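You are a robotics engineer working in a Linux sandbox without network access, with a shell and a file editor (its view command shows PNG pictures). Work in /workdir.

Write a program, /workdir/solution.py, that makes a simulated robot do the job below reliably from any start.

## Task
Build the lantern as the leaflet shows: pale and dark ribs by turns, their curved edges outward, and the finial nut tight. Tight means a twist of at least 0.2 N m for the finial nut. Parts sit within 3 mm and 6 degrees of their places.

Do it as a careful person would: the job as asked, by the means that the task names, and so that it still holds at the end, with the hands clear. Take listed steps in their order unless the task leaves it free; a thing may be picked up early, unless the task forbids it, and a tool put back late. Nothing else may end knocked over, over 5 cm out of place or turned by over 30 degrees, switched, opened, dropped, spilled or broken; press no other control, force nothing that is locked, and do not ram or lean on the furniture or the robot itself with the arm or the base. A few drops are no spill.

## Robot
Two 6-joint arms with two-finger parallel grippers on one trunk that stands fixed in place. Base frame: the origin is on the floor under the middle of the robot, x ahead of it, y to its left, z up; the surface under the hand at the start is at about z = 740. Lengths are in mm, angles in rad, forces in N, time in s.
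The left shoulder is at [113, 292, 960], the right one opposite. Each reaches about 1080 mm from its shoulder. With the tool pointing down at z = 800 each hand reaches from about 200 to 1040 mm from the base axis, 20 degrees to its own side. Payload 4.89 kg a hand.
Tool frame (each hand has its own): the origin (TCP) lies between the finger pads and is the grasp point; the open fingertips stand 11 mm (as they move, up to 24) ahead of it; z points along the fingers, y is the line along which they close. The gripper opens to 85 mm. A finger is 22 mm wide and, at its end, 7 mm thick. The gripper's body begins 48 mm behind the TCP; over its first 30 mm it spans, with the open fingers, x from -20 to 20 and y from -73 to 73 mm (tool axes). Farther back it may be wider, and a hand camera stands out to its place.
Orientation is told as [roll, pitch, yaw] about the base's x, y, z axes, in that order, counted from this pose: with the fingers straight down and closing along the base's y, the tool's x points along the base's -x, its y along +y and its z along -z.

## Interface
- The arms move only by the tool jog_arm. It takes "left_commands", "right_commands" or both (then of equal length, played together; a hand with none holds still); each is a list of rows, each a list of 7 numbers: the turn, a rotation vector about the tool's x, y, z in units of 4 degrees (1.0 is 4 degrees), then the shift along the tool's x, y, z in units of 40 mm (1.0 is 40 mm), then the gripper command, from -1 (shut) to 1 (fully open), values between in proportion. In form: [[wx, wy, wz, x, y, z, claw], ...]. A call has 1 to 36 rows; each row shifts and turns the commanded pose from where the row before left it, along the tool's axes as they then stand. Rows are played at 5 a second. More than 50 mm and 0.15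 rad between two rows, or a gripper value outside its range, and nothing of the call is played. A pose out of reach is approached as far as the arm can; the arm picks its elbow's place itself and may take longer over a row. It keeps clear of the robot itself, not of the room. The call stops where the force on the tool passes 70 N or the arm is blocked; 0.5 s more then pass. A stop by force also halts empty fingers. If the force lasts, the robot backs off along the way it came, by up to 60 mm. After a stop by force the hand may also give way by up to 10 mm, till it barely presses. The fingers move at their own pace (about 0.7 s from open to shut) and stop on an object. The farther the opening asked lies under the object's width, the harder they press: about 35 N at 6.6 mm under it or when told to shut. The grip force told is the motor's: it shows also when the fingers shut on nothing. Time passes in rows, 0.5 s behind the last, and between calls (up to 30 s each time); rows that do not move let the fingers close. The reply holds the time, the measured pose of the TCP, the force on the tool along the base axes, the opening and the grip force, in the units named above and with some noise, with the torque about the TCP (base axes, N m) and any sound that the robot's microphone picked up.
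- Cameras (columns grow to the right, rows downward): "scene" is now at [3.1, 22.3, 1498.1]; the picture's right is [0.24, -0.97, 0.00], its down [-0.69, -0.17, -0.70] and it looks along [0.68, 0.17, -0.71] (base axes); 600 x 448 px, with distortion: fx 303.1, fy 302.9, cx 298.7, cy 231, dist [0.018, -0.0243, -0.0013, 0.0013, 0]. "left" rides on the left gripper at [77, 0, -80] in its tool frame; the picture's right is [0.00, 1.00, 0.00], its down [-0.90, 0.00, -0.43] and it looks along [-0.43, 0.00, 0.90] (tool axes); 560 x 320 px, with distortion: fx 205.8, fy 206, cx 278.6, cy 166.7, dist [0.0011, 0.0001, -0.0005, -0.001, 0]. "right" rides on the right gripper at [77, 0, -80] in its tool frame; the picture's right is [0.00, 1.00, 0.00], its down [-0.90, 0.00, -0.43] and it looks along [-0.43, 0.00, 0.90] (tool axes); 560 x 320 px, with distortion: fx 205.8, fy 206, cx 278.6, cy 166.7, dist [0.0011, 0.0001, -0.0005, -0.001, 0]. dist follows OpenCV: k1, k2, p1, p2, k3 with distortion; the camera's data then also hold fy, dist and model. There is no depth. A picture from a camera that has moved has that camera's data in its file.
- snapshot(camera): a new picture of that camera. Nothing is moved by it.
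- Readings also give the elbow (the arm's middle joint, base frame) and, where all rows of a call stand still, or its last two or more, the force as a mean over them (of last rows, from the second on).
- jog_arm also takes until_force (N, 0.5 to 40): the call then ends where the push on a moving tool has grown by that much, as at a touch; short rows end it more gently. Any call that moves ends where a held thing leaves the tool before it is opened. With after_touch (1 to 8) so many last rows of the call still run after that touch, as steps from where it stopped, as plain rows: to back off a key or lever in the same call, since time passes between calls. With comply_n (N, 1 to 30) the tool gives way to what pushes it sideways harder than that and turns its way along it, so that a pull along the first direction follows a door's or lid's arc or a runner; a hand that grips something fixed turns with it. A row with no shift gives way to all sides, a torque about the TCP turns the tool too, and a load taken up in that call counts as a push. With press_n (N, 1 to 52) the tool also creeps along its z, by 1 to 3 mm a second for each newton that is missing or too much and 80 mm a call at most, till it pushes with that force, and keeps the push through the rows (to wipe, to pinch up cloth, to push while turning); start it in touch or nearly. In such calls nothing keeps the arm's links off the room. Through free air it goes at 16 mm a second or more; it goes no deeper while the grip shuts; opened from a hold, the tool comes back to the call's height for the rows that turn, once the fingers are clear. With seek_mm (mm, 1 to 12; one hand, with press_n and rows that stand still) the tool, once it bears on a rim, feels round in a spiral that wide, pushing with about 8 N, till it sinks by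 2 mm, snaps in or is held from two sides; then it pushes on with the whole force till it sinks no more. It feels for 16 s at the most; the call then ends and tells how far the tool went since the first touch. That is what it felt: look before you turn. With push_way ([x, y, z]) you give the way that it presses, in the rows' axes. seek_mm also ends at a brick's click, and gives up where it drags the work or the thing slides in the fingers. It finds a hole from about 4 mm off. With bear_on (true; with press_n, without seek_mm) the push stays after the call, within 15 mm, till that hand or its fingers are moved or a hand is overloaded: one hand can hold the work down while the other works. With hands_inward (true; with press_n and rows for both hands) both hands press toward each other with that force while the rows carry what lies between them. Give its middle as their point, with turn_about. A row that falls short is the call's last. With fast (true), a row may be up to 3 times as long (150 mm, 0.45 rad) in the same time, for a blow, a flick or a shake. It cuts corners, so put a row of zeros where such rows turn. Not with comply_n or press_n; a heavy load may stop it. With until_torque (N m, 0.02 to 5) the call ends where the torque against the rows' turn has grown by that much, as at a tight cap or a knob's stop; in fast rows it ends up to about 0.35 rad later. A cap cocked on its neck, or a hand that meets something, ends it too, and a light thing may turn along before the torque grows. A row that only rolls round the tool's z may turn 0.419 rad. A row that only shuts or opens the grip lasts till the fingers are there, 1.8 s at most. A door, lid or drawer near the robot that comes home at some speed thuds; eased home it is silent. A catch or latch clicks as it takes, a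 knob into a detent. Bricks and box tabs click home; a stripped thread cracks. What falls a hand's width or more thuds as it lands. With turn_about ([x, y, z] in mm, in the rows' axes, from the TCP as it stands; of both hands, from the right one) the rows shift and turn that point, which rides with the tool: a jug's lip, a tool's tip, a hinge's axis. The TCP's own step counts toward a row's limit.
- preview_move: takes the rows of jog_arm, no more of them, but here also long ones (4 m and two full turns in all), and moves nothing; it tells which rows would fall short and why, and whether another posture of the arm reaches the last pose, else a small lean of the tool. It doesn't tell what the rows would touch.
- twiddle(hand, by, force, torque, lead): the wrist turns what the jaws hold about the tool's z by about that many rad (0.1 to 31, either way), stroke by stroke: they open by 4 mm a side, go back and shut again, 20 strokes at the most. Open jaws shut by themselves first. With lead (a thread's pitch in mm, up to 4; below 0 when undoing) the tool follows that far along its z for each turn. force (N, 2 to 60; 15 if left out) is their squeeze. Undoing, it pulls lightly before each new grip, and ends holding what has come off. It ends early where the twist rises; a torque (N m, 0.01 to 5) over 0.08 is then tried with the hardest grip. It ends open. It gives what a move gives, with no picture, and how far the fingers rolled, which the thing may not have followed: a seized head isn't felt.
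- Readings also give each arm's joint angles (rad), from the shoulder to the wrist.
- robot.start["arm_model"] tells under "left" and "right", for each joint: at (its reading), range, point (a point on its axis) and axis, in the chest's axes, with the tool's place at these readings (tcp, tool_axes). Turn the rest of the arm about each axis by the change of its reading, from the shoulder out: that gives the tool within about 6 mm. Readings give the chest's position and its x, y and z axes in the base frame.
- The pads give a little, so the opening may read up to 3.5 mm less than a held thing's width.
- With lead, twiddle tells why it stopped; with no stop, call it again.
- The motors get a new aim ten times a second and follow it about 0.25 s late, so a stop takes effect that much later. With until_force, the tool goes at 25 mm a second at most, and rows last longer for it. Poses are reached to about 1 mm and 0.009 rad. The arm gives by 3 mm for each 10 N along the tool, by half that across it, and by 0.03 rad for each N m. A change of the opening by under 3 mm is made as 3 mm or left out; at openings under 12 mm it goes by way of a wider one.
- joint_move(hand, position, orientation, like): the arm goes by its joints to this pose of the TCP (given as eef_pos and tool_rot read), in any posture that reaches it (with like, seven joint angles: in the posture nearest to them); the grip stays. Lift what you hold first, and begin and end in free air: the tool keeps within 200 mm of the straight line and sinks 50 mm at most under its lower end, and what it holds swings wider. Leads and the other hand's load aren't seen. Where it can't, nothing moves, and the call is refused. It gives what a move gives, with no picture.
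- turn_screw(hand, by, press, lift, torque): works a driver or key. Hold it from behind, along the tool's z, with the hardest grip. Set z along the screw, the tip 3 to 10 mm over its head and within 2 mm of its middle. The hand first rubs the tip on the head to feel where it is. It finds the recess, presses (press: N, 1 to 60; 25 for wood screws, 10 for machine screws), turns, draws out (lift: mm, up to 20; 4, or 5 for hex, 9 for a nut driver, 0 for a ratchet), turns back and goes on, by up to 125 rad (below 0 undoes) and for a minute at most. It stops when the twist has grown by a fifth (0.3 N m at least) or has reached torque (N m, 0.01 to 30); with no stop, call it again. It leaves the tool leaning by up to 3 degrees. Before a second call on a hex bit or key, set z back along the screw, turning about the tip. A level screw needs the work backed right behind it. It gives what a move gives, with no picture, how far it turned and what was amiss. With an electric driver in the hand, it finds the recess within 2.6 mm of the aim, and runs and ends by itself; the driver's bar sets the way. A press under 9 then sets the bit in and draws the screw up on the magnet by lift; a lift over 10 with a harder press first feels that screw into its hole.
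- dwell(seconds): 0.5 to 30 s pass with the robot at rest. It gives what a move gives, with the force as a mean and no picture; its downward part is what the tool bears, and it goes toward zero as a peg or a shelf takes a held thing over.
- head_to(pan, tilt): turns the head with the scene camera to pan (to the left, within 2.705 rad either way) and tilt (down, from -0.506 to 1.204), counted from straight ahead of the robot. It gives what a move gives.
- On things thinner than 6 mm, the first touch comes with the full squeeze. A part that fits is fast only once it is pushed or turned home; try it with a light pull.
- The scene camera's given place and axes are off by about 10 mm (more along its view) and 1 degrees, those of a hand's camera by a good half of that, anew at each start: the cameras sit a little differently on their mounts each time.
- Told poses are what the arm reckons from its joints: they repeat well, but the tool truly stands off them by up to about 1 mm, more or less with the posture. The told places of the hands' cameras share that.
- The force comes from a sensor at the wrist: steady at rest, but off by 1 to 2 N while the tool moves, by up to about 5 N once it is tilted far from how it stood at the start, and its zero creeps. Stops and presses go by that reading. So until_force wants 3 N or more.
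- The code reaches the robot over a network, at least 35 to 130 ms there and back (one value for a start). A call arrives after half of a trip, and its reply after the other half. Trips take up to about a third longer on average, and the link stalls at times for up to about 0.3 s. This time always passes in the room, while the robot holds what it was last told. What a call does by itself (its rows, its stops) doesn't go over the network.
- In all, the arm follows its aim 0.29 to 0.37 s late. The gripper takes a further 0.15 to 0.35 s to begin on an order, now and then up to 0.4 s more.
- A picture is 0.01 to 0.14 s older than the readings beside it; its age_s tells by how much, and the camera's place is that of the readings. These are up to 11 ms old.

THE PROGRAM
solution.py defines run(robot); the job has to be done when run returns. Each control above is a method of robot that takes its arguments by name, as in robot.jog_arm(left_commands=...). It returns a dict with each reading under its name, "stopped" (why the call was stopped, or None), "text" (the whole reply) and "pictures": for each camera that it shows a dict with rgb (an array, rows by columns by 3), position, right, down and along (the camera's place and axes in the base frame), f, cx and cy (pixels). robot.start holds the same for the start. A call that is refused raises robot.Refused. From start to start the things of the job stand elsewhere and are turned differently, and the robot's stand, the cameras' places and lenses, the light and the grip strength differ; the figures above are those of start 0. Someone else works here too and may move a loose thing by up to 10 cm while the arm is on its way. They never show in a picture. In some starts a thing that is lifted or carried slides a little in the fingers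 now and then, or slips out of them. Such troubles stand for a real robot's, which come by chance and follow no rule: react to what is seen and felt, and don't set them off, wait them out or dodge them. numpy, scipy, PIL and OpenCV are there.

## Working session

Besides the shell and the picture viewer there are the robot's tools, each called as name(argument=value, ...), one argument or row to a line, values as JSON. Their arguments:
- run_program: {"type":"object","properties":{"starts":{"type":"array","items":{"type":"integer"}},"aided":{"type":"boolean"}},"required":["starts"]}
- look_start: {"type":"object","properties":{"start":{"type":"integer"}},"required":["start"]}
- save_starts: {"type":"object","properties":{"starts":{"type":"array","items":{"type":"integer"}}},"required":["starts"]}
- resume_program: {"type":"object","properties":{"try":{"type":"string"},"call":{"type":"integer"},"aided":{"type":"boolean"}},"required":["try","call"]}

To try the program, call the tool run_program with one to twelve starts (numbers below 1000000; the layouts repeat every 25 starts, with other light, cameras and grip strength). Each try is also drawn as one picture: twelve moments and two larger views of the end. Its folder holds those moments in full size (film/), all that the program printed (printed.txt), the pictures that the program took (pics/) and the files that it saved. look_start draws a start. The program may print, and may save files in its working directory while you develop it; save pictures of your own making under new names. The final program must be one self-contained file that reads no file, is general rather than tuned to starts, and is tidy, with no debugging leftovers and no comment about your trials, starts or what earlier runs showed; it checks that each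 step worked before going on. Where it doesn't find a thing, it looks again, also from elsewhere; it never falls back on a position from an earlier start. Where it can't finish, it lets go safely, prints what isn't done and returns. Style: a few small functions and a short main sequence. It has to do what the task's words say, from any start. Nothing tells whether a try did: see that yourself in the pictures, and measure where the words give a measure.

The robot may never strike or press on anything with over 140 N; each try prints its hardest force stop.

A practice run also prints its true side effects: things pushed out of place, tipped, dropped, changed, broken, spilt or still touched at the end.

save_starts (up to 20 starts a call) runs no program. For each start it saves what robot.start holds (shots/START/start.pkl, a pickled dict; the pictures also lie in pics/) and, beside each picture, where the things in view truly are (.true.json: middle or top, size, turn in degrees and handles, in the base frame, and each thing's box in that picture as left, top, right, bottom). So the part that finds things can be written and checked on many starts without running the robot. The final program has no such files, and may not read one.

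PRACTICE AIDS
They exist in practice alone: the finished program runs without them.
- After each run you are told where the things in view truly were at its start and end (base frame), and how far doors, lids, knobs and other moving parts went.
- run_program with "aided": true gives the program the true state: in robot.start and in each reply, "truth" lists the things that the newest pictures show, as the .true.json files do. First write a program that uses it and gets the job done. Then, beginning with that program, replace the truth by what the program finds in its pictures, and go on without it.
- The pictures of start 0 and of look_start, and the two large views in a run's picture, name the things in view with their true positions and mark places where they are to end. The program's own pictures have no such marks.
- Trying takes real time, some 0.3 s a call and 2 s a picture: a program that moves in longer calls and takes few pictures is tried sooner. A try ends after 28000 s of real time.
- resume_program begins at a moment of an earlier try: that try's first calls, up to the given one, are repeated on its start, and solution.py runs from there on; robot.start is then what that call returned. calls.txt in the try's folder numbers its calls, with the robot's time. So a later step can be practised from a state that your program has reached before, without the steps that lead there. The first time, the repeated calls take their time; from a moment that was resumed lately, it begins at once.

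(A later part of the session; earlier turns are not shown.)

```bash
cd /workdir; cat src/a_geom.py src/b_see.py
```

```text
"""Builds the lantern of the leaflet with the left hand.

Lengths are in mm and angles in rad. A pose is a 4x4 matrix. A part's own frame has its origin
in the middle of its underside and z along its axis; a rib's x points to its curved edge.
"""
from collections import namedtuple
from functools import lru_cache

import cv2
import numpy as np
from scipy import ndimage, sparse
from scipy.spatial.transform import Rotation

X, Y, Z = np.eye(3)
DEG = np.pi / 180

# The kit: radius and height of the round parts, and the height of their seats over the foot's top.
SIZE = {"puck": (25.5, 17), "ring": (21, 12), "shade": (29.5, 98),
        "crown": (66, 20), "roof": (29, 22), "nut": (13.5, 24)}
SEAT = {"puck": 0, "ring": 17, "shade": 0, "crown": 100, "roof": 120, "nut": 142}
FOOT_HEIGHT, BOARD_HEIGHT = 26, 10
ROD_RADIUS, ROD_TOP = 3.5, 154
BOSS_RADIUS, DISC_HEIGHT = 14, 6
SLOT_CIRCLE = 50
RACKS, RACK_SLOTS = (-255, 255), (-45, 5, 55, 105)
RIB_HEIGHT, RIB_TAB, RIB_SHOULDER, RIB_THICKNESS, TAB_WIDTH = 124, 15, 115, 6, 16
RIB_HOLE, HOLE_PITCH = np.array([3.0, 0, 65]), 13
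THREAD_DEPTH, THREAD_PITCH, NUT_TWIST = 7, 1.25, 0.3
STEPS = ["puck", "ring", "shade"] + 4 * ["pale rib"] + 4 * ["dark rib"] + ["crown", "roof", "nut"]

# The left arm: its upright axis at shoulder height, its links and its wrist.
SHOULDER = np.array([60.0, 420.0, 960.0])
UPPER_ARM, FOREARM, WRIST, WRIST_OFFSET, TOOL_LENGTH = 425, 392, 100, 134, 242
TWIST_LIMIT, FOLDED = 2.9, 600
CAMERA = np.array([77.0, 0, -80])
WIDE_OPEN = 85


class Trouble(Exception):
    """A step didn't work."""


# ---------------------------------------------------------------- poses

def norm(v):
    return np.linalg.norm(v, axis=-1)


def unit(v):
    return np.asarray(v, float) / norm(v)[..., None]


def pose(shift=(0, 0, 0), turn=(0, 0, 0)):
    T = np.eye(4)
    T[:3, :3], T[:3, 3] = Rotation.from_rotvec(np.array(turn, float)).as_matrix(), shift
    return T


def frame(origin, z, x):
    """The pose with this z axis whose x axis comes nearest to x."""
    y = unit(np.cross(z, x))
    T = pose(origin)
    T[:3, :3] = np.c_[np.cross(y, unit(z)), y, unit(z)]
    return T


def inv(T):
    return np.linalg.inv(T)


def apply(T, points):
    return np.asarray(points, float) @ T[:3, :3].T + T[:3, 3]


def turn_of(T):
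    return Rotation.from_matrix(T[:3, :3]).as_rotvec()


def tilt_of(direction):
    return np.arccos(np.clip(direction[2], -1, 1))


def up(T, height):
    return pose(Z * height) @ T


def back(T, distance):
    return T @ pose(-Z * distance)


def heading(angle):
    return np.array([np.cos(angle), np.sin(angle), 0.0])


def around(count, shift=0.0):
    angles = (np.arange(count) + shift) * 2 * np.pi / count
    return np.c_[np.cos(angles), np.sin(angles), np.zeros(count)]


def hand_pose(point, yaw, lean=0.0):
    """The tool at a point, fingers down, then swung toward yaw by lean; its camera lies behind."""
    return pose(point, Z * yaw) @ pose(turn=Y * (np.pi - lean))


# ---------------------------------------------------------------- the arm's shape and reach

def wrist_axes(point, z):
    """The wrist's middle, the normal of the arm's plane and the axis of the fifth joint."""
    middle = point - TOOL_LENGTH * z
    x, y, _ = middle - SHOULDER
    side = heading(np.arctan2(y, x) + np.arcsin(min(1, WRIST_OFFSET / np.hypot(x, y))) + np.pi / 2)
    return middle, side, unit(np.cross(z, side))


def twist_of(T):
    """The angle of the last joint at this pose."""
    fifth = wrist_axes(T[:3, 3], T[:3, 2])[2]
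    return np.arctan2(-fifth @ T[:3, 1], -fifth @ T[:3, 0])


def with_twist(point, z, twist):
    return frame(point, z, -wrist_axes(point, z)[2]) @ pose(turn=-Z * twist)


def spare_reach(T):
    """How much farther the arm could stretch at this pose."""
    middle, side, fifth = wrist_axes(T[:3, 3], T[:3, 2])
    return UPPER_ARM + FOREARM - norm(middle - WRIST * fifth + WRIST_OFFSET * side - SHOULDER)


def reachable(T, margin=5):
    return margin < spare_reach(T) < FOLDED - margin and abs(twist_of(T)) < TWIST_LIMIT - margin / 100


def beads(start, end, radius, count):
    """Balls (x, y, z, radius) along a line."""
    return np.c_[np.linspace(start, end, count), np.full(count, radius)]


def block(xs, ys, zs, radius=0.0):
    grid = np.stack(np.meshgrid(xs, ys, zs), -1).reshape(-1, 3)
    return np.c_[grid, np.full(len(grid), radius)]


def arm_balls(T):
    middle, side, fifth = wrist_axes(T[:3, 3], T[:3, 2])
    knee = middle - WRIST * fifth
    end = knee + WRIST_OFFSET * side
    span = min(norm(end - SHOULDER), UPPER_ARM + FOREARM)
    along = unit(end - SHOULDER)
    part = (span ** 2 + UPPER_ARM ** 2 - FOREARM ** 2) / (2 * span)
    elbow = SHOULDER + part * along + np.sqrt(max(0, UPPER_ARM ** 2 - part ** 2)) * np.cross(along, side)
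    return np.vstack([beads(middle, knee - 22 * fifth, 43, 7), beads(knee, end + 22 * side, 43, 8),
                      beads(end, elbow, 43, 14)])


def fingertip(gap):
    """How far the fingertips stand ahead of the TCP at this opening."""
    return np.sqrt(57.15 ** 2 - (gap / 2 - 5.4) ** 2) - 32.7


def finger_balls(gap):
    tip, y = fingertip(gap), gap / 2
    one = np.vstack([block([-10, -3, 3, 10], [y + 1, y + 6], tip - np.array([1, 7, 14, 22]), 1),
                     block([-4, 4], [y + 6], tip - np.array([12, 20, 28, 36]), 7),
                     block([-8, 0, 8], [y + 6, y + 15, y + 24], [tip - 47], 8),
                     beads([0, y + 24, tip - 50], [0, 62, -72 - gap / 4], 8, 7)])
    return np.vstack([one, one * [1, -1, 1, 1]])


BODY_BALLS = np.vstack([block([-10, 0, 10], [-24, -12, 0, 12, 24], [-58], 10),
                        block([-8, 8], [-32, -16, 0, 16, 32], [-74, -90], 12),
                        beads([0, 0, -125], [0, 0, -260], 40, 10),
                        block([-50, -40], [-11, 0, 11], [-91, -104, -118], 8),
                        beads([38, 0, -122], [72, 0, -110], 9, 4), beads([84, -5, -100], [84, 5, -100], 20, 2)])


def part_balls(kind):
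    """A carried part as balls in its own frame."""
    if "rib" in kind:
        return block([-10, 4, 17], [0], np.linspace(4, RIB_HEIGHT - 4, 14), 4)
    radius, height = SIZE[kind]
    rim, top = (radius - 3) * around(int(radius)), DISC_HEIGHT if kind == "crown" else height
    return np.vstack([np.c_[rim + Z * z, np.full(len(rim), 3)] for z in np.linspace(3, top - 3, 2 + top // 15)])


def moved(T, balls):
    return np.c_[apply(T, balls[:, :3]), balls[:, 3]]


def hand_balls(poses, gap, load=()):
    """The hand, what it carries and the arm at each of these poses."""
    balls = np.vstack([BODY_BALLS, finger_balls(gap), *load])
    return np.vstack([part for T in poses for part in (moved(T, balls), arm_balls(T))])


def between(A, B, step=40, angle=0.12):
    """Tool poses from A (left out) to B, such that the last joint keeps within its range."""
    a, b = twist_of(A), twist_of(B)
    swing = norm(A[:3, 2] - B[:3, 2])
    turn = max(norm(turn_of(inv(A) @ B)), abs(b - a)) + swing / 4
    count = int(max(norm(B[:3, 3] - A[:3, 3]) / step, turn / angle)) + 1
    return [with_twist(A[:3, 3] * (1 - s) + B[:3, 3] * s, unit(A[:3, 2] * (1 - s) + B[:3, 2] * s), a + (b - a) * s)
            for s in np.arange(1, count + 1) / count]


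# ---------------------------------------------------------------- things to keep clear of

def box(T, low, high):
    """A solid: the way into its own frame, its half sizes, and whether it is round."""
    return inv(T @ pose(np.add(low, high) / 2)), np.subtract(high, low) / 2, False


def drum(T, radius, low, high):
    return box(T, (-radius, -radius, low), (radius, radius, high))[:2] + (True,)


def corners_of(solid, margin):
    to_solid, half, is_round = solid
    rim = around(16) if is_round else around(4, 0.5) * np.sqrt(2)
    return apply(inv(to_solid), np.vstack([rim + Z, rim - Z]) * (half + margin))


def solids_of(kind, T):
    if "rib" in kind:
        return [box(T, (-14, -3, RIB_TAB), (21, 3, RIB_SHOULDER)), box(T, (-8, -3, 0), (8, 3, RIB_HEIGHT))]
    radius, height = SIZE[kind]
    if kind in ("crown", "roof"):
        return [drum(T, radius, 0, DISC_HEIGHT + (kind == "roof") * 5), drum(T, BOSS_RADIUS, 0, height)]
    return [drum(T, radius, 0, height)]


def finger_solids(T, gap):
    tip, y = fingertip(gap), gap / 2
    return [box(T @ pose(turn=Z * turn), low, high) for turn in (0, np.pi)
            for low, high in (((-11, y, tip - 38), (11, y + 8, tip)), ((-13, y + 1, -75), (13, y + 32, tip - 37)))]


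def hand_solids(T, gap):
    return finger_solids(T, gap) + [box(T, (-20, -62, -100), (20, 62, -48)), drum(T, 42, -290, -85),
                                    box(T, (-58, -25, -130), (104, 25, -80))]


def distances(balls, solid):
    to_solid, half, is_round = solid
    x, y, z = np.abs(apply(to_solid, balls[:, :3])).T
    out = np.array([np.hypot(x, y) - half[0], z - half[2]] if is_round else [x - half[0], y - half[1], z - half[2]])
    return np.sqrt(np.square(np.maximum(out, 0)).sum(0)) + np.minimum(out.max(0), 0) - balls[:, 3]


def clearance(balls, solids):
    """The least distance between these balls and these solids."""
    return min(distances(balls, solid).min() for solid in solids)


# ---------------------------------------------------------------- what the parts look like

# Colours as red, green and blue over those of the wooden work surface.
WOOD, PALE, BROWN, BURNT = (1, 1, 1), (1.05, 1.08, 1.05), (.56, .46, .43), (.4, .35, .33)
GREY, WHITE, CREAM, DUSK = (.37, .42, .53), (1.16, 1.32, 1.65), (1.25, 1.37, 1.55), (.5, .52, .5)
GREEN, BRASS, PINK, BLACK = (.33, .53, .66), (.95, .85, .42), (.97, .88, .88), (.12, .11, .1)
GILT, YELLOW, ORANGE, BIRCH = (.85, .85, .72), (1.12, 1.24, 1.25), (1.25, 1.05, .4), (1.3, 1.36, 1.33)
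SIDE_LIGHT = np.array([.6, .55, .47])
CHANNELS = np.array([[1 / 3, 1 / 3, 1 / 3], [-2, 2, 0], [0, -2, 2]])
SMOOTH, RIDGE, GROOVE = (1, 1), (1, 2), (2, 2)

# The range of each part's brightness, and of its green and blue tints at unit brightness.
TINTS = {"puck": ((.1, .05, .15), (.75, .36, .75)), "ring": ((.6, .08, 0), (2, .3, .6)),
         "shade": ((.15, .025, -.3), (2, .22, .2)), "roof": ((.15, .45, .05), (1, 1.2, .6)),
         "crown": ((.5, -.14, -.2), (2, .09, .06)), "foot": ((.5, -.14, -.3), (2, .2, .1)),
         "nut": ((.3, -.4, -1.5), (2, .12, -.55)), "wood": ((.35, -.2, -.35), (2, .1, .12)),
         "pale rib": ((.3, -.16, -.35), (2, .17, .12)), "dark rib": ((.1, -.8, -.5), (.7, -.16, .25))}


def edges(points, along, normals, colours, seen_with):
    """Rows of a model: a point, the edge's way, the faces to its left and right, and how many must face the eye."""
    columns = [points, along, *normals, *colours, seen_with]
    return np.hstack([np.broadcast_to(c, (len(points), np.shape(c)[-1])) for c in columns])


def turned(*profile):
    """The edges of a turned part, from (radius, height, colour from here on), going up its outside."""
    corners = np.array([p[:2] for p in profile], float)
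    ways = unit(np.diff(corners, axis=0))
    rows = []
    for i, (across, rise) in enumerate(ways):
        (r, z), colour = corners[i], profile[i][2]
        if i:
            out, (across0, rise0) = around(int(8 + r)), ways[i - 1]
            bend = across0 * rise - rise0 * across
            rule = GROOVE if bend < 0 else SMOOTH if 0 < bend < 0.45 else RIDGE
            rows.append(edges(out * r + Z * z, np.cross(Z, out), (out * rise - Z * across, out * rise0 - Z * across0),
                              (colour, profile[i - 1][2]), rule))
        count = int(np.ceil(norm(corners[i + 1] - corners[i]) / 6)) if rise else 0
        for share in (np.arange(count) + 0.5) / max(count, 1):
            r, z = corners[i] * (1 - share) + corners[i + 1] * share
            rows.append(edges(around(40) * r + Z * z, around(40) * across + Z * rise,
                              [around(40, side) * rise - Z * across for side in (-0.5, 0.5)], (colour, colour), SMOOTH))
    return np.vstack(rows)


def outline(corners, face, inside, outside, wall=False):
    """The edges of a polygon that runs anticlockwise on a face; with wall, the face ends there."""
    rows = []
    for a, b in zip(corners, np.roll(corners, -1, 0)):
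        count, way = int(np.ceil(norm(b - a) / 7)), unit(b - a)
        points = a + np.outer(np.arange(count) + 0.5, b - a) / count
        rows.append(edges(points, way, (face, np.cross(way, face) if wall else face), (inside, outside), RIDGE))
    return np.vstack(rows)


def slots(height, face):
    slot = np.array([[-1, -1, 0], [1, -1, 0], [1, 1, 0], [-1, 1, 0]]) * [8.6, 3.4 * face[2], 0] + [SLOT_CIRCLE, 0, height]
    return np.vstack([outline(apply(pose(turn=Z * k * np.pi / 4), slot), face, BLACK, PALE) for k in range(8)])


def rib_model(colour):
    belly = [(21 - 10 * s * s, 65 + 50 * s) for s in np.linspace(-1, 1, 15)]
    shape = [(-8, 0), (8, 0), (8, RIB_TAB), *belly, (8, RIB_SHOULDER), (8, RIB_HEIGHT), (-8, RIB_HEIGHT),
             (-8, RIB_SHOULDER), (-14, RIB_SHOULDER), (-14, RIB_TAB), (-8, RIB_TAB)]
    holes = [around(4)[:, :2] * r * 1.4 + (RIB_HOLE + Z * k * HOLE_PITCH)[::2] for k, r in zip(range(-2, 3), (2, 3, 4, 3, 2))]
    rows = []
    for side in (-1, 1):
        on_face = lambda flat: np.insert(np.array(flat, float)[::-side], 1, 3 * side, axis=1)
        rows.append(outline(on_face(shape), Y * side, colour, BURNT, wall=True))
        rows += [outline(on_face(hole), Y * side, BLACK, colour) for hole in holes]
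    return np.vstack(rows)


MODELS = {
    "foot": np.vstack([turned((0, -20, BURNT), (66, -20, BURNT), (66, 0, PALE), (ROD_RADIUS, 0, BRASS),
                              (ROD_RADIUS, ROD_TOP, BRASS), (0, ROD_TOP)), slots(0, Z)]),
    "puck": turned((0, 0, BLACK), (4, 0, GREY), (25.5, 0, GREY), (25.5, 17, GREY), (11, 17, GILT), (8, 17, GREY),
                   (4, 17, BLACK), (0, 17)),
    "ring": turned((0, 0, BURNT), (4, 0, WHITE), (21, 0, WHITE), (21, 12, WHITE), (16.7, 12, YELLOW), (12.5, 12, WHITE),
                   (4, 12, BURNT), (0, 12)),
    "shade": turned((0, 0, DUSK), (26.5, 0, CREAM), (29.5, 0, CREAM), (29.5, 98, CREAM), (26.5, 98, DUSK), (0, 98)),
    "crown": np.vstack([turned((0, 0, PALE), (66, 0, BURNT), (66, DISC_HEIGHT, PALE), (BOSS_RADIUS, DISC_HEIGHT, PINK),
                               (BOSS_RADIUS, 20, PINK), (4, 20, BLACK), (0, 20)), slots(DISC_HEIGHT, Z), slots(0, -Z)]),
    "roof": turned((0, 0, BLACK), (4, 0, GREEN), (29, 0, GREEN), (29, 7, GREEN), (9, 22, GREEN), (4, 22, BLACK), (0, 22)),
    "nut": turned((0, 5.5, ORANGE), (13, 5.5, ORANGE), (13, 16.5, BRASS), (10.8, 20.6, BRASS), (6.8, 23.3, BRASS),
                  (2.7, 24.7, BRASS), (0, 25)),
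    "pale rib": rib_model(BIRCH), "dark rib": rib_model(BROWN)}


@lru_cache(None)
def features(kind):
    """The pieces of a model that all have to show. A rib has holes, two long edges and two ends."""
    model = MODELS[kind]
    if "rib" not in kind:
        return [model]
    across, along = np.abs(model[:, :3] - RIB_HOLE).T[::2]
    piece = np.select([along > 49.9, across < 7, model[:, 0] < 0], [0, 1, 2], 3)
    return [model[piece == k] for k in range(4)]


# ---------------------------------------------------------------- pictures

class View:
    """A picture of the hand's camera, its colours counted against the wood in it."""

    def __init__(self, picture, tool, gap, mount):
        self.told = pose(picture["position"])
        self.told[:3, :3] = np.transpose([picture["right"], picture["down"], picture["along"]])
        self.mount, self.lens = mount, picture
        rgb = picture["rgb"].astype(np.float32)
        red, green, blue = rgb.transpose(2, 0, 1)
        wood = rgb[(green > 0.72 * red) & (blue < 0.88 * green) & (blue > 0.45 * red) & (red > np.median(red))]
        self.colour = (rgb / np.median(wood if len(wood) else rgb[0], axis=0) @ CHANNELS.T).astype(np.float32)
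        self.fingers, self.blurs = finger_solids(tool, gap), {}
        self.ignore()

    @property
    def eye(self):
        return self.told @ self.mount

    def project(self, points):
        q, lens = apply(inv(self.eye), points), self.lens
        x, y = (np.clip(q[..., i] / np.maximum(q[..., 2], 1), -2, 2) for i in (0, 1))
        k1, k2, p1, p2 = lens["dist"][:4]
        r2 = x * x + y * y
        grow = 1 + r2 * (k1 + k2 * r2) + 2 * p1 * y + 2 * p2 * x
        return np.stack([(x * grow + p2 * r2) * lens["f"] + lens["cx"], (y * grow + p1 * r2) * lens["fy"] + lens["cy"]], -1)

    def ignore(self, solids=()):
        """From now on, leaves out the pixels that show the fingers or these solids."""
        self.free = np.ones(self.colour.shape[:2], np.uint8)
        for solid in [*self.fingers, *solids]:
            corners = np.rint(self.project(corners_of(solid, 1.2))).astype(np.int32)
            cv2.fillConvexPoly(self.free, cv2.convexHull(corners), 0)

    def shows(self, pixels):
        return lookup(self.free, pixels) > 0

    def coloured(self, kind):
        """The pixels that have the colour of this kind of part."""
        colour = self.blurred(1)
        return cv2.inRange(np.dstack([colour[..., 0], colour[..., 1:] / np.maximum(colour[..., :1], 0.25)]), *TINTS[kind])

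    def blurred(self, step):
        if step not in self.blurs:
            self.blurs[step] = cv2.GaussianBlur(self.colour, (0, 0), 0.5 * step + 0.2)
        return self.blurs[step]


def lookup(image, pixels):
    """The image's values at any array of pixel places; zero outside it."""
    flat = pixels.reshape(-1, 2).astype(np.float32)
    padded = np.resize(flat, (len(flat) // 1024 + 1, 1024, 2))
    values = cv2.remap(image, padded, None, cv2.INTER_LINEAR).reshape(-1, *image.shape[2:])
    return values[:len(flat)].reshape(pixels.shape[:-1] + image.shape[2:])


# ---------------------------------------------------------------- fitting a model's edges to pictures

def match(view, model, poses, step, reach=4):
    """Seeks each visible edge point of the model at each pose along its normal, in steps of so many pixels.

    Gives for each: the pose's number, the point and the normal in the part's frame, how far off the edge
    was found (mm), a weight for that, how well the edge shows in place (0 to 1) and how well it should.
    """
    R, origin = poses[:, :3, :3], poses[:, :3, 3]
    eye = np.einsum("hji,hj->hi", R, view.eye[:3, 3] - origin)
    left, right = (eye @ n.T > (n * model[:, :3]).sum(1) for n in (model[:, 6:9], model[:, 9:12]))
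    count = left.astype(np.int8) + right
    k, i = np.nonzero((count >= model[:, 18]) & (count <= model[:, 19]))
    world = lambda local: np.einsum("nij,nj->ni", R[k], local) + origin[k]
    pixel = view.project(world(model[i, :3]))
    shown = view.shows(pixel)
    k, i, pixel = k[shown], i[shown], pixel[shown]
    row = model[i]
    point, ray = row[:, :3], row[:, :3] - eye[k]
    across = np.cross(row[:, 3:6], unit(ray))
    normal = unit(across + 1e-9)
    way = view.project(world(point + normal)) - pixel
    lit = lambda n, colour: colour * (SIDE_LIGHT + (1 - SIDE_LIGHT) * (R[k, 2] * n).sum(1, keepdims=True))
    contrast = (np.where(left[k, i, None], lit(row[:, 6:9], row[:, 12:15]), WOOD)
                - np.where(right[k, i, None], lit(row[:, 9:12], row[:, 15:18]), WOOD)) @ CHANNELS.T
    contrast[:, 0] -= np.clip(contrast[:, 0], -0.15, 0.15)
    size = norm(contrast) + 0.05
    places = np.arange(-reach - 1, reach + 2) * step
    colours = lookup(view.blurred(step), pixel[:, None] + unit(way + 1e-9)[:, None] * places[:, None])
    profile = np.einsum("nsc,nc->ns", colours, contrast / size[:, None] ** 2)
    rise = profile[:, 2:] - profile[:, :-2]
    strength = np.clip(rise / (0.2 * min(step, 2)), 0, 1)
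    best = np.argmax(np.sqrt(np.clip(rise, 0, 1)) / (1 + (np.arange(-reach, reach + 1) / (1.5 * reach)) ** 2), 1)
    n, middle = np.arange(len(k)), np.clip(best, 1, 2 * reach - 1)
    a, b, c = (rise[n, middle + d] for d in (-1, 0, 1))
    off = middle - reach + np.clip((c - a) / np.maximum(2 * (2 * b - a - c), 1e-6), -1, 1)
    due = norm(across) * np.minimum(size / 0.5, 1)
    weight = due * strength[n, best] / (1 + (off / 2) ** 2) * (norm(way) / step) ** 2
    return k, point, normal, off * step / (norm(way) + 1e-6), weight, strength[:, reach] / (1 + (off / 2) ** 2), due


def sums(k, count, values):
    return sparse.csr_matrix((np.ones(len(k)), (k, np.arange(len(k)))), (count, len(k))) @ values


def fit(kind, views, starts, steps=(2, 2, 1, 1, 1), slack=(30, 30, 30, 0.5, 0.5, 0.5), thin=1, axes=np.eye(3)):
    """Draws each start pose onto the edges in the views; slack is how far it may well shift and turn on the axes."""
    poses, centre = np.array(starts, float).reshape(-1, 4, 4), middle_of(kind)
    scaled = np.kron(np.eye(2), axes) / slack
    stiff, gone = scaled @ scaled.T, np.zeros((len(poses), 6))
    for step in steps:
        k, point, normal, off, weight = map(np.concatenate, list(zip(*(match(v, MODELS[kind][::thin], poses, step)
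                                                                       for v in views)))[:5])
        rows = np.c_[normal, np.cross(point - centre, normal), off]
        total = sums(k, len(poses), ((weight[:, None] * rows[:, :6])[:, :, None] * rows[:, None]).reshape(-1, 42))
        total = total.reshape(-1, 6, 7)
        change = np.linalg.solve(total[..., :6] + stiff, (total[..., 6] - gone @ stiff)[..., None])[..., 0]
        move = np.tile(np.eye(4), (len(poses), 1, 1))
        move[:, :3, :3] = Rotation.from_rotvec(change[:, 3:]).as_matrix()
        move[:, :3, 3] = centre + change[:, :3] - move[:, :3, :3] @ centre
        poses, gone = poses @ move, gone + change
    return poses


def inner_points(kind):
    if "rib" in kind:
        return block([-7, 10], [0], [30, 52, 78, 100])[:, :3]
    if kind == "shade":
        return np.outer([15, 30, 50, 68, 83], Z)
    radius, height = {"puck": (18, 8), "ring": (15, 6), "roof": (20, 7), "nut": (5, 14)}.get(kind, (30, 2))
    return around(6) * radius + Z * height


def tinted(kind, views, points):
    """The share of each group of points at which the views show the part's colour."""
    total = count = 0
    for view in views:
        pixels = view.project(points)
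        total = total + (lookup(view.coloured(kind) * view.free, pixels) > 0).sum(-1)
        count = count + view.shows(pixels).sum(-1)
    return (total + 0.7) / (count + 1)


def edge_share(model, views, poses, step=1, thin=1):
    """The share of the model's edges that the views show at each pose; rather low if few of them are in sight."""
    k, *_, shown, due = map(np.concatenate, zip(*(match(view, model[::thin], poses, step, 2) for view in views)))
    doubt = (8 + 2 * len(views)) / thin
    return (sums(k, len(poses), shown * due) + 0.2 * doubt) / (sums(k, len(poses), due) + doubt)


def likeness(kind, views, poses, step=1, thin=1):
    """How well the views show the part at each pose, by its edges and its colour."""
    poses = np.reshape(poses, (-1, 4, 4))
    shares = [edge_share(piece, views, poses, step, thin) for piece in features(kind)]
    inside = np.einsum("hij,pj->hpi", poses[:, :3, :3], inner_points(kind)) + poses[:, None, :3, 3]
    return np.prod(shares, 0) ** (1 / len(shares)) * np.minimum(0.3 + tinted(kind, views, inside), 1)


def middle_of(kind):
    return Z * (0 if kind == "foot" else RIB_HEIGHT / 2 if "rib" in kind else SIZE[kind][1] / 2)


def calibrate(views, foot):
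    """Fits the foot's pose and the camera's true place on its mount, which all views share."""
    mount = views[0].mount
    stiff = np.diag(1 / np.square([50, 50, 50, 1e-4, 1e-4, 1, 10, 10, 10, 0.02, 0.02, 0.02]))
    for step in (3, 3, 2, 2, 2, 1, 1, 1, 1):
        A, b = stiff.copy(), np.zeros(12)
        for view in views:
            _, point, normal, off, weight, *_ = match(view, MODELS["foot"], foot[None], step)
            to_eye = inv(view.eye) @ foot
            seen, facing = apply(to_eye, point), normal @ to_eye[:3, :3].T
            rows = np.c_[normal, np.cross(point, normal), -facing, -np.cross(seen, facing)]
            A, b = A + rows.T * weight @ rows, b + rows.T * weight @ off
        change = np.linalg.solve(A, b)
        foot = foot @ pose(change[:3], Z * change[5])
        mount[:] = mount @ pose(change[6:9], change[9:])
        for view in views:
            view.ignore()
    return foot


# ---------------------------------------------------------------- searching for a part

def busy(views, points):
    """How much of an edge the views show near each point."""
    total = count = 0
    for view in views:
        slope = np.sqrt(np.square(np.gradient(view.blurred(1), axis=(0, 1))).sum((0, 3)))
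        pixels = view.project(points)
        near = cv2.GaussianBlur(np.clip(slope / 0.04 - 0.7, 0, 1) * view.free, (0, 0), 3)
        total, count = total + np.sqrt(lookup(near, pixels)), count + view.shows(pixels)
    return total / (count + 0.5)


def lies(kind, tips):
    """The part's poses over a spot of a level surface, tipped by these angles, in all directions."""
    spins = {"foot": (0, 15, 30), "crown": (0, 15, 30)}.get(kind, (0, 90, 180, 270) if "rib" in kind else (0,))
    poses = []
    for tip in tips:
        count = max(1, round(np.sin(tip * DEG) * (16 if "rib" in kind or kind == "shade" else 8)))
        for turn in np.arange(count) * 2 * np.pi / count:
            for spin in spins:
                T = pose(turn=Z * turn) @ pose(turn=X * tip * DEG) @ pose(turn=Z * spin * DEG) @ pose(-middle_of(kind))
                poses.append(pose(-Z * apply(T, MODELS[kind][:, :3])[:, 2].min()) @ T)
    return np.array(poses)


def flipped(kind, T):
    return T @ pose(2 * middle_of(kind), X * np.pi)


def doubles(kind, T):
    """T and the poses in which the part would look much the same."""
    if "rib" in kind:
        return [T] + [T @ pose(RIB_HOLE, axis * np.pi) @ pose(-RIB_HOLE) for axis in (X, Y, Z)]
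    return [T] if kind in ("shade", "nut") else [T, flipped(kind, T)]


def flat_ribs(view, spots):
    """Poses of a rib that lies near these spots, wherever the view shows a row of five dark dots."""
    (yy, xy), (_, xx) = map(np.gradient, np.gradient(view.blurred(3)[..., 0]))
    dots = cv2.dilate(np.maximum(xx + yy - np.hypot(xx - yy, 2 * xy), 0) ** 0.1 * view.free, np.ones((3, 3)))
    places = (spots[:, None] + block(*2 * [np.arange(-9, 10, 3)], [0, BOARD_HEIGHT])[:, :3]).reshape(-1, 3)
    places, ways = places[np.argsort(-lookup(dots, view.project(places)))[:1500]], around(90)[:45]
    rows = lookup(dots, view.project(places[:, None, None] + ways[:, None] * np.c_[-2:3] * HOLE_PITCH)).prod(2)
    best = zip(*np.unravel_index(np.argsort(-rows, axis=None)[:12], rows.shape))
    return [T for at, way in best
            for T in doubles("rib", frame(places[at] - 3 * Z, ways[way], np.cross(Z, ways[way])) @ pose(-RIB_HOLE))]


def search(kind, views, spots, tips, tries, hints=()):
    """The likeliest poses of a part that rests near these spots or hinted poses, best first, and their likeness."""
    turns = lies(kind, tips)
    sharp = MODELS[kind][MODELS[kind][:, 19] == 2, :3]
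    marks = np.array([apply(T, sharp[np.linspace(0, len(sharp) - 1, 13).astype(int)]) for T in turns])
    inside = np.array([apply(T, inner_points(kind)) for T in turns])
    promise = busy(views, spots[:, None, None] + marks).mean(2) * (0.1 + tinted(kind, views, spots[:, None, None] + inside))
    at, way = np.unravel_index(np.argsort(-promise, axis=None)[:tries], promise.shape)
    poses = turns[way]
    poses[:, :3, 3] += spots[at]
    thin = 7 if len(MODELS[kind]) > 500 else 3
    poses = np.concatenate([fit(kind, views, batch, (3, 3, 2), (20, 20, 20, 0.1, 0.1, 0.1), thin)
                            for batch in np.array_split(poses, len(poses) // 500 + 1)])
    poses = [*fit(kind, views, [*poses[np.argsort(-likeness(kind, views, poses, 2, thin))[:40]], *hints]), *hints]
    score = likeness(kind, views, poses)
    return np.array(poses)[np.argsort(-score)], np.sort(score)[::-1]


def levelled(kind, T):
    """The nearest pose in which the part would rest on a level surface."""
    axis = T[:3, np.argmax(np.abs(T[2, :3]))] if "rib" in kind else T[:3, 2]
    if tilt_of(np.abs(axis)) > 45 * DEG:
        axis = unit(Z - axis * axis[2])
    middle = apply(T, middle_of(kind))
    return pose(middle, np.cross(axis * np.sign(axis[2]), Z)) @ pose(-middle) @ T


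def refine(kind, views, T):
    """The pose near T that the views show best, and its likeness; a level pose is favoured."""
    free = fit(kind, views, T)[0]
    level = levelled(kind, free)
    level = fit(kind, views, level, (1, 1, 1), (9, 9, 9, 1e-5, 1e-5, 0.05), axes=level[:3, :3].T)[0]
    free_score, level_score = likeness(kind, views, [free, level])
    return (level, level_score) if level_score > free_score - (0.08 if kind == "nut" else 0.025) else (free, free_score)
```

```bash
cd /workdir; cat src/c_bench.py
```

```text
# ---------------------------------------------------------------- what is where

class Part:
    """A part, where it was last seen or put, whether that place is sure, and where the fingertips have tried for it."""

    def __init__(self, kind, T, sure=False):
        self.kind, self.pose, self.sure = kind, T, sure
        self.tight, self.mounted, self.tried = kind != "nut", False, []

    @property
    def middle(self):
        return apply(self.pose, middle_of(self.kind))


class Bench:
    """The kit's board (x along it, y away from the robot, z = 0 on its top) and all that is on and around it."""

    GRID = np.moveaxis(np.mgrid[-500:521:10, -100:471:10, -BOARD_HEIGHT:271:10], 0, -1)

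    def __init__(self, board):
        self.foot, self.parts, self.right_hand = up(board, FOOT_HEIGHT), [], []
        self.to_grid, self.to_clutter = inv(board), np.full(self.GRID.shape[:3], 999.0)
        self.place(board)

    def place(self, board):
        self.board = board
        self.flats = [box(board, (-900, -900, -200), (900, 900, -BOARD_HEIGHT)),
                      box(board, (-340, -105, -BOARD_HEIGHT), (340, 175, 0))]
        self.rim = [box(board, (u, n, -BOARD_HEIGHT), (u + 85, n, 1)) for u in range(-340, 340, 85) for n in (-105, 175)]
        self.fittings = [box(board, (u - 13, -65, 0), (u + 13, 125, 16)) for u in RACKS]
        self.fittings += [box(board @ pose(turn=Z * a * DEG), (66, -10, 0), (74, 10, 16)) for a in (45, 135, 225, 315)]

    def move_foot(self, foot):
        """Takes along what is mounted on the foot. A level foot that has moved far has moved with the board."""
        change, self.foot = foot @ inv(self.foot), foot
        with_board = tilt_of(foot[:3, 2]) < DEG and norm((foot - self.board)[:2, 3]) > 5
        for part in self.parts:
            if part.mounted or with_board and self.over_board(part.middle[None]).all():
                part.pose = change @ part.pose
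        if with_board:
            self.place(pose((foot - self.board)[:3, 3] * [1, 1, 0]) @ self.board)

    def over_board(self, points):
        return distances(np.c_[points[:, :2], np.tile([self.board[2, 3] - 1, 0], (len(points), 1))], self.flats[1]) < 0

    def surfaces(self):
        return self.flats + [drum(self.foot, 66, -FOOT_HEIGHT, 0)]

    def things(self, but=None):
        parts = [solid for part in self.parts if part is not but for solid in solids_of(part.kind, part.pose)]
        return [drum(self.foot, ROD_RADIUS, 0, ROD_TOP)] + self.fittings + parts + self.right_hand

    def room(self, balls, things):
        """How far these balls are from these things and from the clutter."""
        cells = (apply(self.to_grid, balls[:, :3]) - self.GRID[0, 0, 0]) / 10
        clutter = ndimage.map_coordinates(self.to_clutter, cells.T, order=0, cval=999) - balls[:, 3]
        return min(clearance(balls, things), clutter.min())

    def carve(self, views):
        """Maps the clutter on the table: columns in which no view sees through to bare wood."""
        wood = seen = False
        for view in views:
            view.ignore(self.things())
            patches = ndimage.label(ndimage.binary_erosion(view.coloured("wood")))[0]
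            bare = (patches > 0) * (np.bincount(patches.ravel())[patches] > 3000) * view.free
            pixels = view.project(apply(self.board, self.GRID))
            wood, seen = wood | (lookup(bare, pixels) > 0), seen | view.shows(pixels[:, :, :1])
        ground = np.c_[apply(self.board, self.GRID[:, :, 0].reshape(-1, 3)), np.full(seen.size, 20)]
        known = np.min([distances(ground, solid) for solid in self.flats[1:] + self.things()], 0) < 0
        filled = np.logical_and.accumulate(~wood & seen & ~known.reshape(seen.shape), 2)
        if filled.any():
            self.to_clutter = ndimage.distance_transform_edt(~filled, 10) - 10

    def screens(self, part):
        """The things that could hide the part. The crown's thin disc is left out, as the part may lie on it."""
        return [solid for solid in self.things(part) if solid[1][2] > DISC_HEIGHT / 2]

    def hide_others(self, part, views):
        """Has the views ignore what stands between them and the part, and the board's dark edge beside a fallen rib."""
        beside = self.rim * ("rib" in part.kind and bool(part.middle[2] < self.board[2, 3] + 2))
        for view in views:
            way = unit((view.eye[:3, 3] - part.middle) * [1, 1, 0.3])
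            view.ignore(beside + [solid for solid in self.screens(part) if (inv(solid[0])[:3, 3] - part.middle) @ way > 0])

    def spots(self, spread=1):
        """Points on the table, the board and the lantern."""
        points = apply(self.board, block(np.arange(-400 * spread, 401 * spread, 20), np.arange(-140, 341, 20), [-4])[:, :3])
        crowned = any(part.mounted for part in self.parts if part.kind == "crown")
        on_lantern = norm((points - self.foot[:3, 3])[:, :2]) < 66
        points[on_lantern, 2] = self.foot[2, 3] + crowned * (SEAT["crown"] + DISC_HEIGHT)
        return points

    def inland(self, point):
        """How far the point lies inside the line beyond which a falling part might leave the table."""
        return apply(inv(self.board), point)[1] + 70

    def is_flat(self, point, radius):
        """Whether the table or the board, and nothing else, lies under a circle round this point."""
        on_board = self.over_board(point + radius * around(12))
        return on_board.all() == on_board.any() and point[2] < self.board[2, 3] + 5

    def free_spots(self, part):
        """Places on the board where the part could be set down, the roomiest first."""
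        radius = 66 if "rib" in part.kind else SIZE[part.kind][0]
        points = apply(self.board, block(np.arange(-200, 201, 25), np.arange(-90 + radius, 161 - radius, 25), [0])[:, :3])
        balls = np.c_[points + Z * 15, np.full(len(points), radius)]
        room = np.min([distances(balls, solid) for solid in self.surfaces()[2:] + self.things(part)], 0)
        order = np.argsort(norm(points - SHOULDER) / 10 - np.minimum(room, 50))
        return points[order[room[order] > 10]]

    def seats(self, part):
        """The poses that the part may take in the lantern."""
        turns = [self.foot @ pose(turn=Z * k * np.pi / 4) for k in range(8)]
        if "rib" in part.kind:
            return self.vacant(part, [T @ pose([SLOT_CIRCLE, 0, -RIB_TAB]) for T in turns[part.kind == "pale rib"::2]])
        seats = [up(T, SEAT[part.kind]) for T in turns]
        return seats + [flipped(part.kind, T) for T in seats if part.kind == "shade"]

    def open_slots(self, rib):
        in_foot = [self.foot @ pose(turn=Z * k * np.pi / 4) @ pose([SLOT_CIRCLE, 0, -RIB_TAB]) for k in range(8)]
        return self.vacant(rib, in_foot + rack_places(self.board))

    def vacant(self, rib, slots):
        others = [other.middle for other in self.parts if other is not rib and "rib" in other.kind]
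        return [T for T in slots if norm(others - apply(T, middle_of("rib"))).min() > 15]

    def support(self, part, T):
        """The gap between the part at this pose and what it could rest on; below zero if it would be inside."""
        if "rib" in part.kind and any(norm((T - slot)[:3, 3]) < 8 for slot in self.open_slots(part)):
            return 0
        return clearance(moved(T, part_balls(part.kind)), self.things(part)[1:] + self.surfaces())

    def seated(self, part):
        return part.tight and any(same_place(part.kind, part.pose, T, 3) for T in self.seats(part))

    def depth(self, kind, T):
        """How far a part at this pose is down in its slot or on the rod."""
        off_axis, height = norm((T - self.foot)[:2, 3]), apply(T, middle_of(kind))[2] - middle_of(kind)[2] - self.foot[2, 3]
        if "rib" in kind:
            return RIB_TAB * (off_axis < 66)
        return ROD_TOP - height if off_axis < SIZE[kind][0] else 0


def rack_places(board):
    return [board @ pose([u, n, 1], Z * np.pi * (u < 0)) for u in RACKS for n in RACK_SLOTS]


def same_place(kind, A, B, within):
    """Whether two poses of a part differ by less than so many mm, and twice as many degrees."""
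    D = inv(A) @ B
    turn = norm(turn_of(D)) if "rib" in kind else tilt_of(D[:3, 2])
    return norm(apply(D, middle_of(kind)) - middle_of(kind)) < within and turn < 2 * within * DEG


# ---------------------------------------------------------------- planning grips

Grip = namedtuple("Grip", "pose width cost")  # The pose is the tool's in the part's frame.
APPROACH, LIFT, HOVER, SLIDE, RELEASE, PUSH = 60, 45, 26, 20, 14, 55
LEANS, MOST_LEAN = np.arange(-50, 51, 5) * DEG, 56 * DEG
FINGERTIP_HEIGHTS = {"puck": (2, 6), "ring": (2, 5), "shade": (70,), "crown": (8, 11), "roof": (1.5, 3), "nut": (2, 6)}


def grips_at(floor, width, cost, leans=LEANS, corner=9):
    """Grips that close along the y of the frame floor, with the pads' lowest corner in its xy plane."""
    for lean in leans:
        x = corner * np.clip(lean / 0.45, -1, 1)
        tips = hand_pose(Z * (11 - abs(x)) * abs(np.sin(lean)), 0, lean)
        yield Grip(floor @ tips @ pose([-x, 0, -fingertip(width)]), width, cost)


def on_tab(grip, shoulder):
    """The grip, shifted toward the rib's end until the pads are clear of the shoulder at this height."""
    edge, outward = block([-11], [-3, 0, 3], [shoulder]), Z * np.sign(shoulder - RIB_HEIGHT / 2)
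    while clearance(edge, finger_solids(grip.pose, grip.width)) < 1.5:
        grip = grip._replace(pose=pose(outward) @ grip.pose)
    return grip


def rib_grips():
    """Grips on the faces, from an end or a long edge, and grips across the long edges or a tab."""
    floors = [(frame([x, 0, z], Z * way, X), RIB_THICKNESS, cost)
              for x, z, way, cost in ((0, 97, 1, 0), (9, 98, 1, 2), (11, 103, 1, 5), (0, 27, -1, 4))]
    for side in (1, -1):
        floors += [(frame([3.5 + side * inset, 0, z], X * side, Z), RIB_THICKNESS, cost)
                   for z in (25, 62, 85, 105) for inset, cost in ((-2, 8), (7, 14))]
        for z in (20, 30, 50, 65, 82, 97, 110):
            belly = 21 - 10 * ((z - 65) / 50) ** 2
            floors.append((frame([(belly - 14) / 2, -1.5 * side, z], Y * side, Z), belly + 14, 8 + abs(z - 70) / 5))
        floors += [(frame([0, -1.5 * side, z], Y * side, Z), TAB_WIDTH, 22) for z in (RIB_TAB, RIB_SHOULDER)]
    for floor, width, cost in floors:
        for turn in (0, np.pi):
            for grip in grips_at(floor @ pose(turn=Z * turn), width, cost, corner=9 * (width > RIB_THICKNESS)):
                yield on_tab(grip, floor[2, 3]) if width == TAB_WIDTH else grip


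def round_grips(kind):
    width = 2 * (BOSS_RADIUS if kind == "crown" else SIZE[kind][0])
    heights = FINGERTIP_HEIGHTS[kind]
    for turn in np.arange(24) * 15 * DEG:
        spin = pose(turn=Z * turn)
        for cost, height in enumerate(heights):
            yield from grips_at(up(spin, height), width, 5 * cost, corner=4 if kind == "nut" else 9)
        if kind != "crown":
            yield from grips_at(flipped(kind, spin) @ pose(Z * heights[0]), width, 0, LEANS if kind == "shade" else LEANS[2::4])
            for along in (Z, -Z):
                yield from grips_at(spin @ frame(middle_of(kind) - 8 * X, X, along), width, 5, [0])


@lru_cache(None)
def grips_of(kind):
    return list(rib_grips() if "rib" in kind else round_grips(kind))


def holds_of(kind):
    """Grips for the right hand, which is level while it holds the part upright."""
    if "rib" in kind:
        return [Grip(frame([3.5 - side * 11, 0, z], X * side, -Z), RIB_THICKNESS, z / 5) for side in (1, -1) for z in (22, 55)]
    radius, height = SIZE[kind]
    if kind == "shade":
        return [Grip(frame(Z * (49 - end * 35) - way * 8, way, -Z * end), 2 * radius, 0) for way in around(8) for end in (1, -1)]
    return [Grip(frame(middle_of(kind) - way * 17, way, np.cross(way, Z * side)), height, 0)
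            for way in around(24) for side in (1, -1) if kind != "crown"]


def pads_at(T, width):
    return apply(T, [[0, side * width / 2, fingertip(width)] for side in (-1, 1)])


def repeats(T, width, tried):
    """How often the fingertips have already been where this pose and width would put them."""
    return sum(min(norm(pads - pads_at(T, width)[::order]).max() for order in (1, -1)) < 7 for pads in tried)


def release_gap(grip):
    return min(grip.width + RELEASE, WIDE_OPEN)


def strain(T):
    """What speaks against a tool pose: leaning, and a last joint near its limit."""
    return tilt_of(-T[:3, 2]) / (4 * DEG) + twist_of(T) ** 2


def in_reach(T, rise):
    return tilt_of(-T[:3, 2]) < MOST_LEAN and all(map(reachable, (T, back(T, APPROACH), up(T, rise))))


def room_for(bench, things, T, width, opening, rise):
    """The room that the hand has at T, coming open along its fingers and leaving shut upward, or the other way round."""
    balls = np.vstack([hand_balls([back(T, d) for d in (0, 15, 35, APPROACH)], opening),
                       hand_balls([up(T, h) for h in np.linspace(0, rise, 2 + int(rise / 35))], width)])
    return bench.room(balls, things) if clearance(balls, bench.surfaces()) > -0.3 else -1


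def rise_for(bench, kind, T):
    return max(LIFT, bench.depth(kind, T) + HOVER)


def picks(bench, part, at, grips):
    """Those of the grips that can take the part from this pose, with the opening to come with, the best first."""
    found, things, rise = [], bench.things(part), rise_for(bench, part.kind, at)
    for cost, _, grip in sorted((grip.cost + strain(at @ grip.pose), i, grip) for i, grip in enumerate(grips)):
        while found and found[0][0] <= cost:
            yield found.pop(0)[1:]
        T = at @ grip.pose
        for spare, extra in ((20, 0), (9, 10)) if in_reach(T, rise) else ():
            opening = min(grip.width + spare, WIDE_OPEN)
            room = room_for(bench, things, T, grip.width, opening, rise)
            if room > 1.5 and clearance(hand_balls([T], opening), solids_of(part.kind, at)) > -0.5:
                found.append((cost + extra + max(0, 14 - room), grip, opening))
                found.sort(key=lambda entry: entry[0])
                break
    yield from (entry[1:] for entry in found)


def best_place(bench, part, grip, targets):
    """Of these places for the part, one where the hand can put it with this grip, or None."""
    things = bench.things(part)
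    effort = lambda target: strain(target @ grip.pose) + norm(target[:2, 3] - part.pose[:2, 3]) / 20
    for target in sorted(targets, key=effort):
        T, rise = target @ grip.pose, bench.depth(part.kind, target) + HOVER
        if in_reach(T, rise) and room_for(bench, things, T, grip.width, release_gap(grip), rise) > 2.5:
            return target
    return None


def plan_carry(bench, part, at, grips, targets):
    """The best grip and opening that get the part from this pose to one of the targets, and that target."""
    rod, ends = bench.things()[:1], targets[:1] + targets[-1:]
    suits = lambda T: tilt_of(-T[:3, 2]) < MOST_LEAN and clearance(moved(T, BODY_BALLS), rod) > 5.5
    for grip, opening in picks(bench, part, at, [grip for grip in grips if any(suits(T @ grip.pose) for T in ends)]):
        target = best_place(bench, part, grip, targets)
        if target is not None:
            return grip, opening, target
    return None


def plan_seating(bench, part, at, grips):
    if part.kind == "nut":  # It has to be turned about its axis, and only a flat surface vouches for that.
        square = tilt_of(at[:3, 2]) < DEG and bench.is_flat(at[:3, 3], 16)
        grips = [grip for grip in grips if square and tilt_of(-grip.pose[:3, 2]) < DEG]
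    return plan_carry(bench, part, at, grips, bench.seats(part))


def plan_regrip(bench, part, grips):
    """A plan that stands the part on the board, at a spot from which it can be seated."""
    for spot in bench.free_spots(part)[:8] if "rib" not in part.kind else ():
        if plan_seating(bench, part, pose(spot), grips_of(part.kind)):
            shift = pose(spot - bench.foot[:3, 3] - Z * SEAT[part.kind])
            return plan_carry(bench, part, part.pose, grips, [shift @ T for T in bench.seats(part)])
    return None


def vise_poses(bench):
    """The right hand level over the board, at each roll that its wrist allows."""
    point = apply(bench.board, [140, 30, 260])
    level = frame(point, (point - SHOULDER * [1, -1, 1]) * [1, 1, 0], -Z)
    return [level @ pose(turn=Z * roll * DEG) for roll in range(-135, 136, 15)]


def plan_handover(bench, part, grips):
    """A grip and opening for the left hand, and the grip and pose in which the right hand takes the part over."""
    meetings = [(hold, R, R @ inv(hold.pose)) for hold in holds_of(part.kind) for R in vise_poses(bench)]
    for grip, opening in picks(bench, part, part.pose, grips):
        for hold, R, place in sorted(meetings, key=lambda meeting: meeting[0].cost + strain(meeting[2] @ grip.pose))[:20]:
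            T = place @ grip.pose
            other = hand_solids(R, release_gap(hold)) + hand_solids(back(R, 40), release_gap(hold))
            if in_reach(T, 0) and clearance(hand_balls([T, back(T, 30)], release_gap(grip)), other) > 2:
                return grip, opening, hold, R
    return None


def pushing_poses(part, point, way):
    """Poses in which the shut fingers stand just behind this point of the part, the handiest first."""
    solids, fingers = solids_of(part.kind, part.pose), finger_balls(0)
    leans = [(0, 0)] + [(yaw, lean) for yaw in range(0, 360, 30) for lean in (20, 35, 50)]
    poses = [hand_pose(point, yaw * DEG, lean * DEG) @ pose(-Z * fingertip(0), Z * spin * DEG)
             for yaw, lean in leans for spin in (0, 90, 180, 270)]
    for T in sorted(poses, key=strain):
        T = up(T, point[2] - 0.5 - moved(T, fingers)[:, 2].min())
        for behind in (pose(-way * distance) @ T for distance in range(10, 50, 3)):
            if clearance(moved(behind, fingers), solids) > 3:
                yield behind
                break


def plan_push(bench, part):
    """The start and end of a push that gets a part which can't be gripped more into the open."""
    things, balls = bench.things(part), moved(part.pose, part_balls(part.kind))
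    points = apply(part.pose, [Z * 5, RIB_HOLE, Z * (RIB_HEIGHT - 5)] if "rib" in part.kind else [middle_of(part.kind)])
    room = lambda balls: bench.room(balls, things + bench.flats[1:] * int(part.middle[2] < bench.board[2, 3]))
    pushes = []
    for point in points:
        near = balls[norm(balls[:, :3] - point) < 45]
        for way in around(16):
            rooms = [room(moved(pose(way * length), near)) for length in (0, 10, 25, PUSH)]
            inland = bench.inland(part.middle + (PUSH - norm(point - part.middle) / 2) * way)
            if inland > -62 and min(rooms) > min(0, rooms[0]) - 3:
                pushes.append((rooms[-1] + room(moved(pose(PUSH * way + Z * 70), near)) / 2 + min(0, inland) / 3, point, way))
    for _, point, way in sorted(pushes, key=lambda push: -push[0]):
        for T in pushing_poses(part, point, way):
            stages = [pose(way * length) @ T for length in (0, PUSH / 2, PUSH)]
            if not repeats(T, 0, part.tried) and all(in_reach(S, LIFT) and room_for(bench, things, S, 0, 0, LIFT) > 1.5 for S in stages):
                return T, stages[-1]
    return None


# ---------------------------------------------------------------- planning paths and views

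def lifted(T, height):
    """The pose raised to this height, and drawn in as far as the arm needs."""
    T = up(T, max(0, height - T[2, 3]))
    while spare_reach(T) < 10:
        T = pose(5 * unit((SHOULDER - T[:3, 3]) * [1, 1, 0])) @ T
    return T


def detours(bench, A, B):
    """Ways from A to B: straight, round the lantern on the side away from the table's edge, then ever higher."""
    yield [B]
    low = max(A[2, 3], B[2, 3])
    for height in low + np.array([0, 25, 50, 85, 125, 175, 230]):
        a, b = lifted(A, height), lifted(B, height)
        yield [a, b, B]
        steps = between(a, b)
        middle = steps[len(steps) // 2]
        corners = [np.r_[bench.foot[:2, 3] + radius * way[:2], height] for radius in (125, 170) for way in around(12)]
        length = lambda corner: norm(corner - a[:3, 3]) + norm(corner - b[:3, 3]) - 3 * min(0, bench.inland(corner))
        for corner in sorted(corners, key=length)[:8] if height < low + 30 else ():
            yield [a, pose(corner - middle[:3, 3]) @ middle, b, B]


def clear_path(bench, A, B, gap, part=None, load=()):
    """The first of the detours that keeps the hand and its load well clear of everything."""
    things = bench.things(part) + bench.surfaces()
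    room = lambda T: bench.room(hand_balls([T], gap, load), things)
    near_a, near_b = room(A) - 2, room(B) - 2
    for margin in (14, 6, 2):
        need = lambda T: min(margin, near_a + 0.1 * norm((T - A)[:3, 3]), near_b + 0.1 * norm((T - B)[:3, 3]))
        for path in detours(bench, A, B):
            poses = [T for ends in zip([A] + path, path) for T in between(*ends, 12, 0.08)]
            if all(reachable(T, 2) and room(T) > need(T) for first in range(5) for T in poses[first::5]):
                return path
    raise Trouble("there is no clear way for the hand")


def viewpoint(target, yaw, slant, distance):
    """The tool pose from which the camera has the target in the part of its picture that the fingers leave free."""
    camera = target - distance * hand_pose(target, yaw, slant)[:3, 2]
    return hand_pose(camera, yaw, slant - 12 * DEG) @ pose(-CAMERA)


def close_viewpoint(bench, part, now, taken):
    """A free pose with a clear sight of the part, from another side than the views already taken, or None."""
    options, things = [], bench.things(part)[1:]
    for yaw in np.arange(12) * 30 * DEG:
        for slant, distance in ((25, 250), (40, 260), (50, 300), (62, 260), (12, 300), (30, 330)):
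            T = viewpoint(part.middle, yaw, slant * DEG, distance)
            way = unit(apply(T, CAMERA) - part.middle)
            if reachable(T):
                alike = max([way @ unit(view.eye[:3, 3] - part.middle) - 0.75 for view in taken] + [0])
                hidden = max(0, -clearance(beads(part.middle + way * 20, part.middle + way * 200, 15, 12), things))
                facing = abs(way @ part.pose[:3, 1]) * ("rib" in part.kind)
                options.append((abs(twist_of(T) - twist_of(now)) + 25 * alike + distance / 50 + hidden / 3 - 4 * facing, T))
    for _, T in sorted(options, key=lambda option: option[0]):
        if bench.room(hand_balls([T], WIDE_OPEN, [finger_balls(0)]), bench.things() + bench.surfaces()) > 25:
            return T
    return None
```

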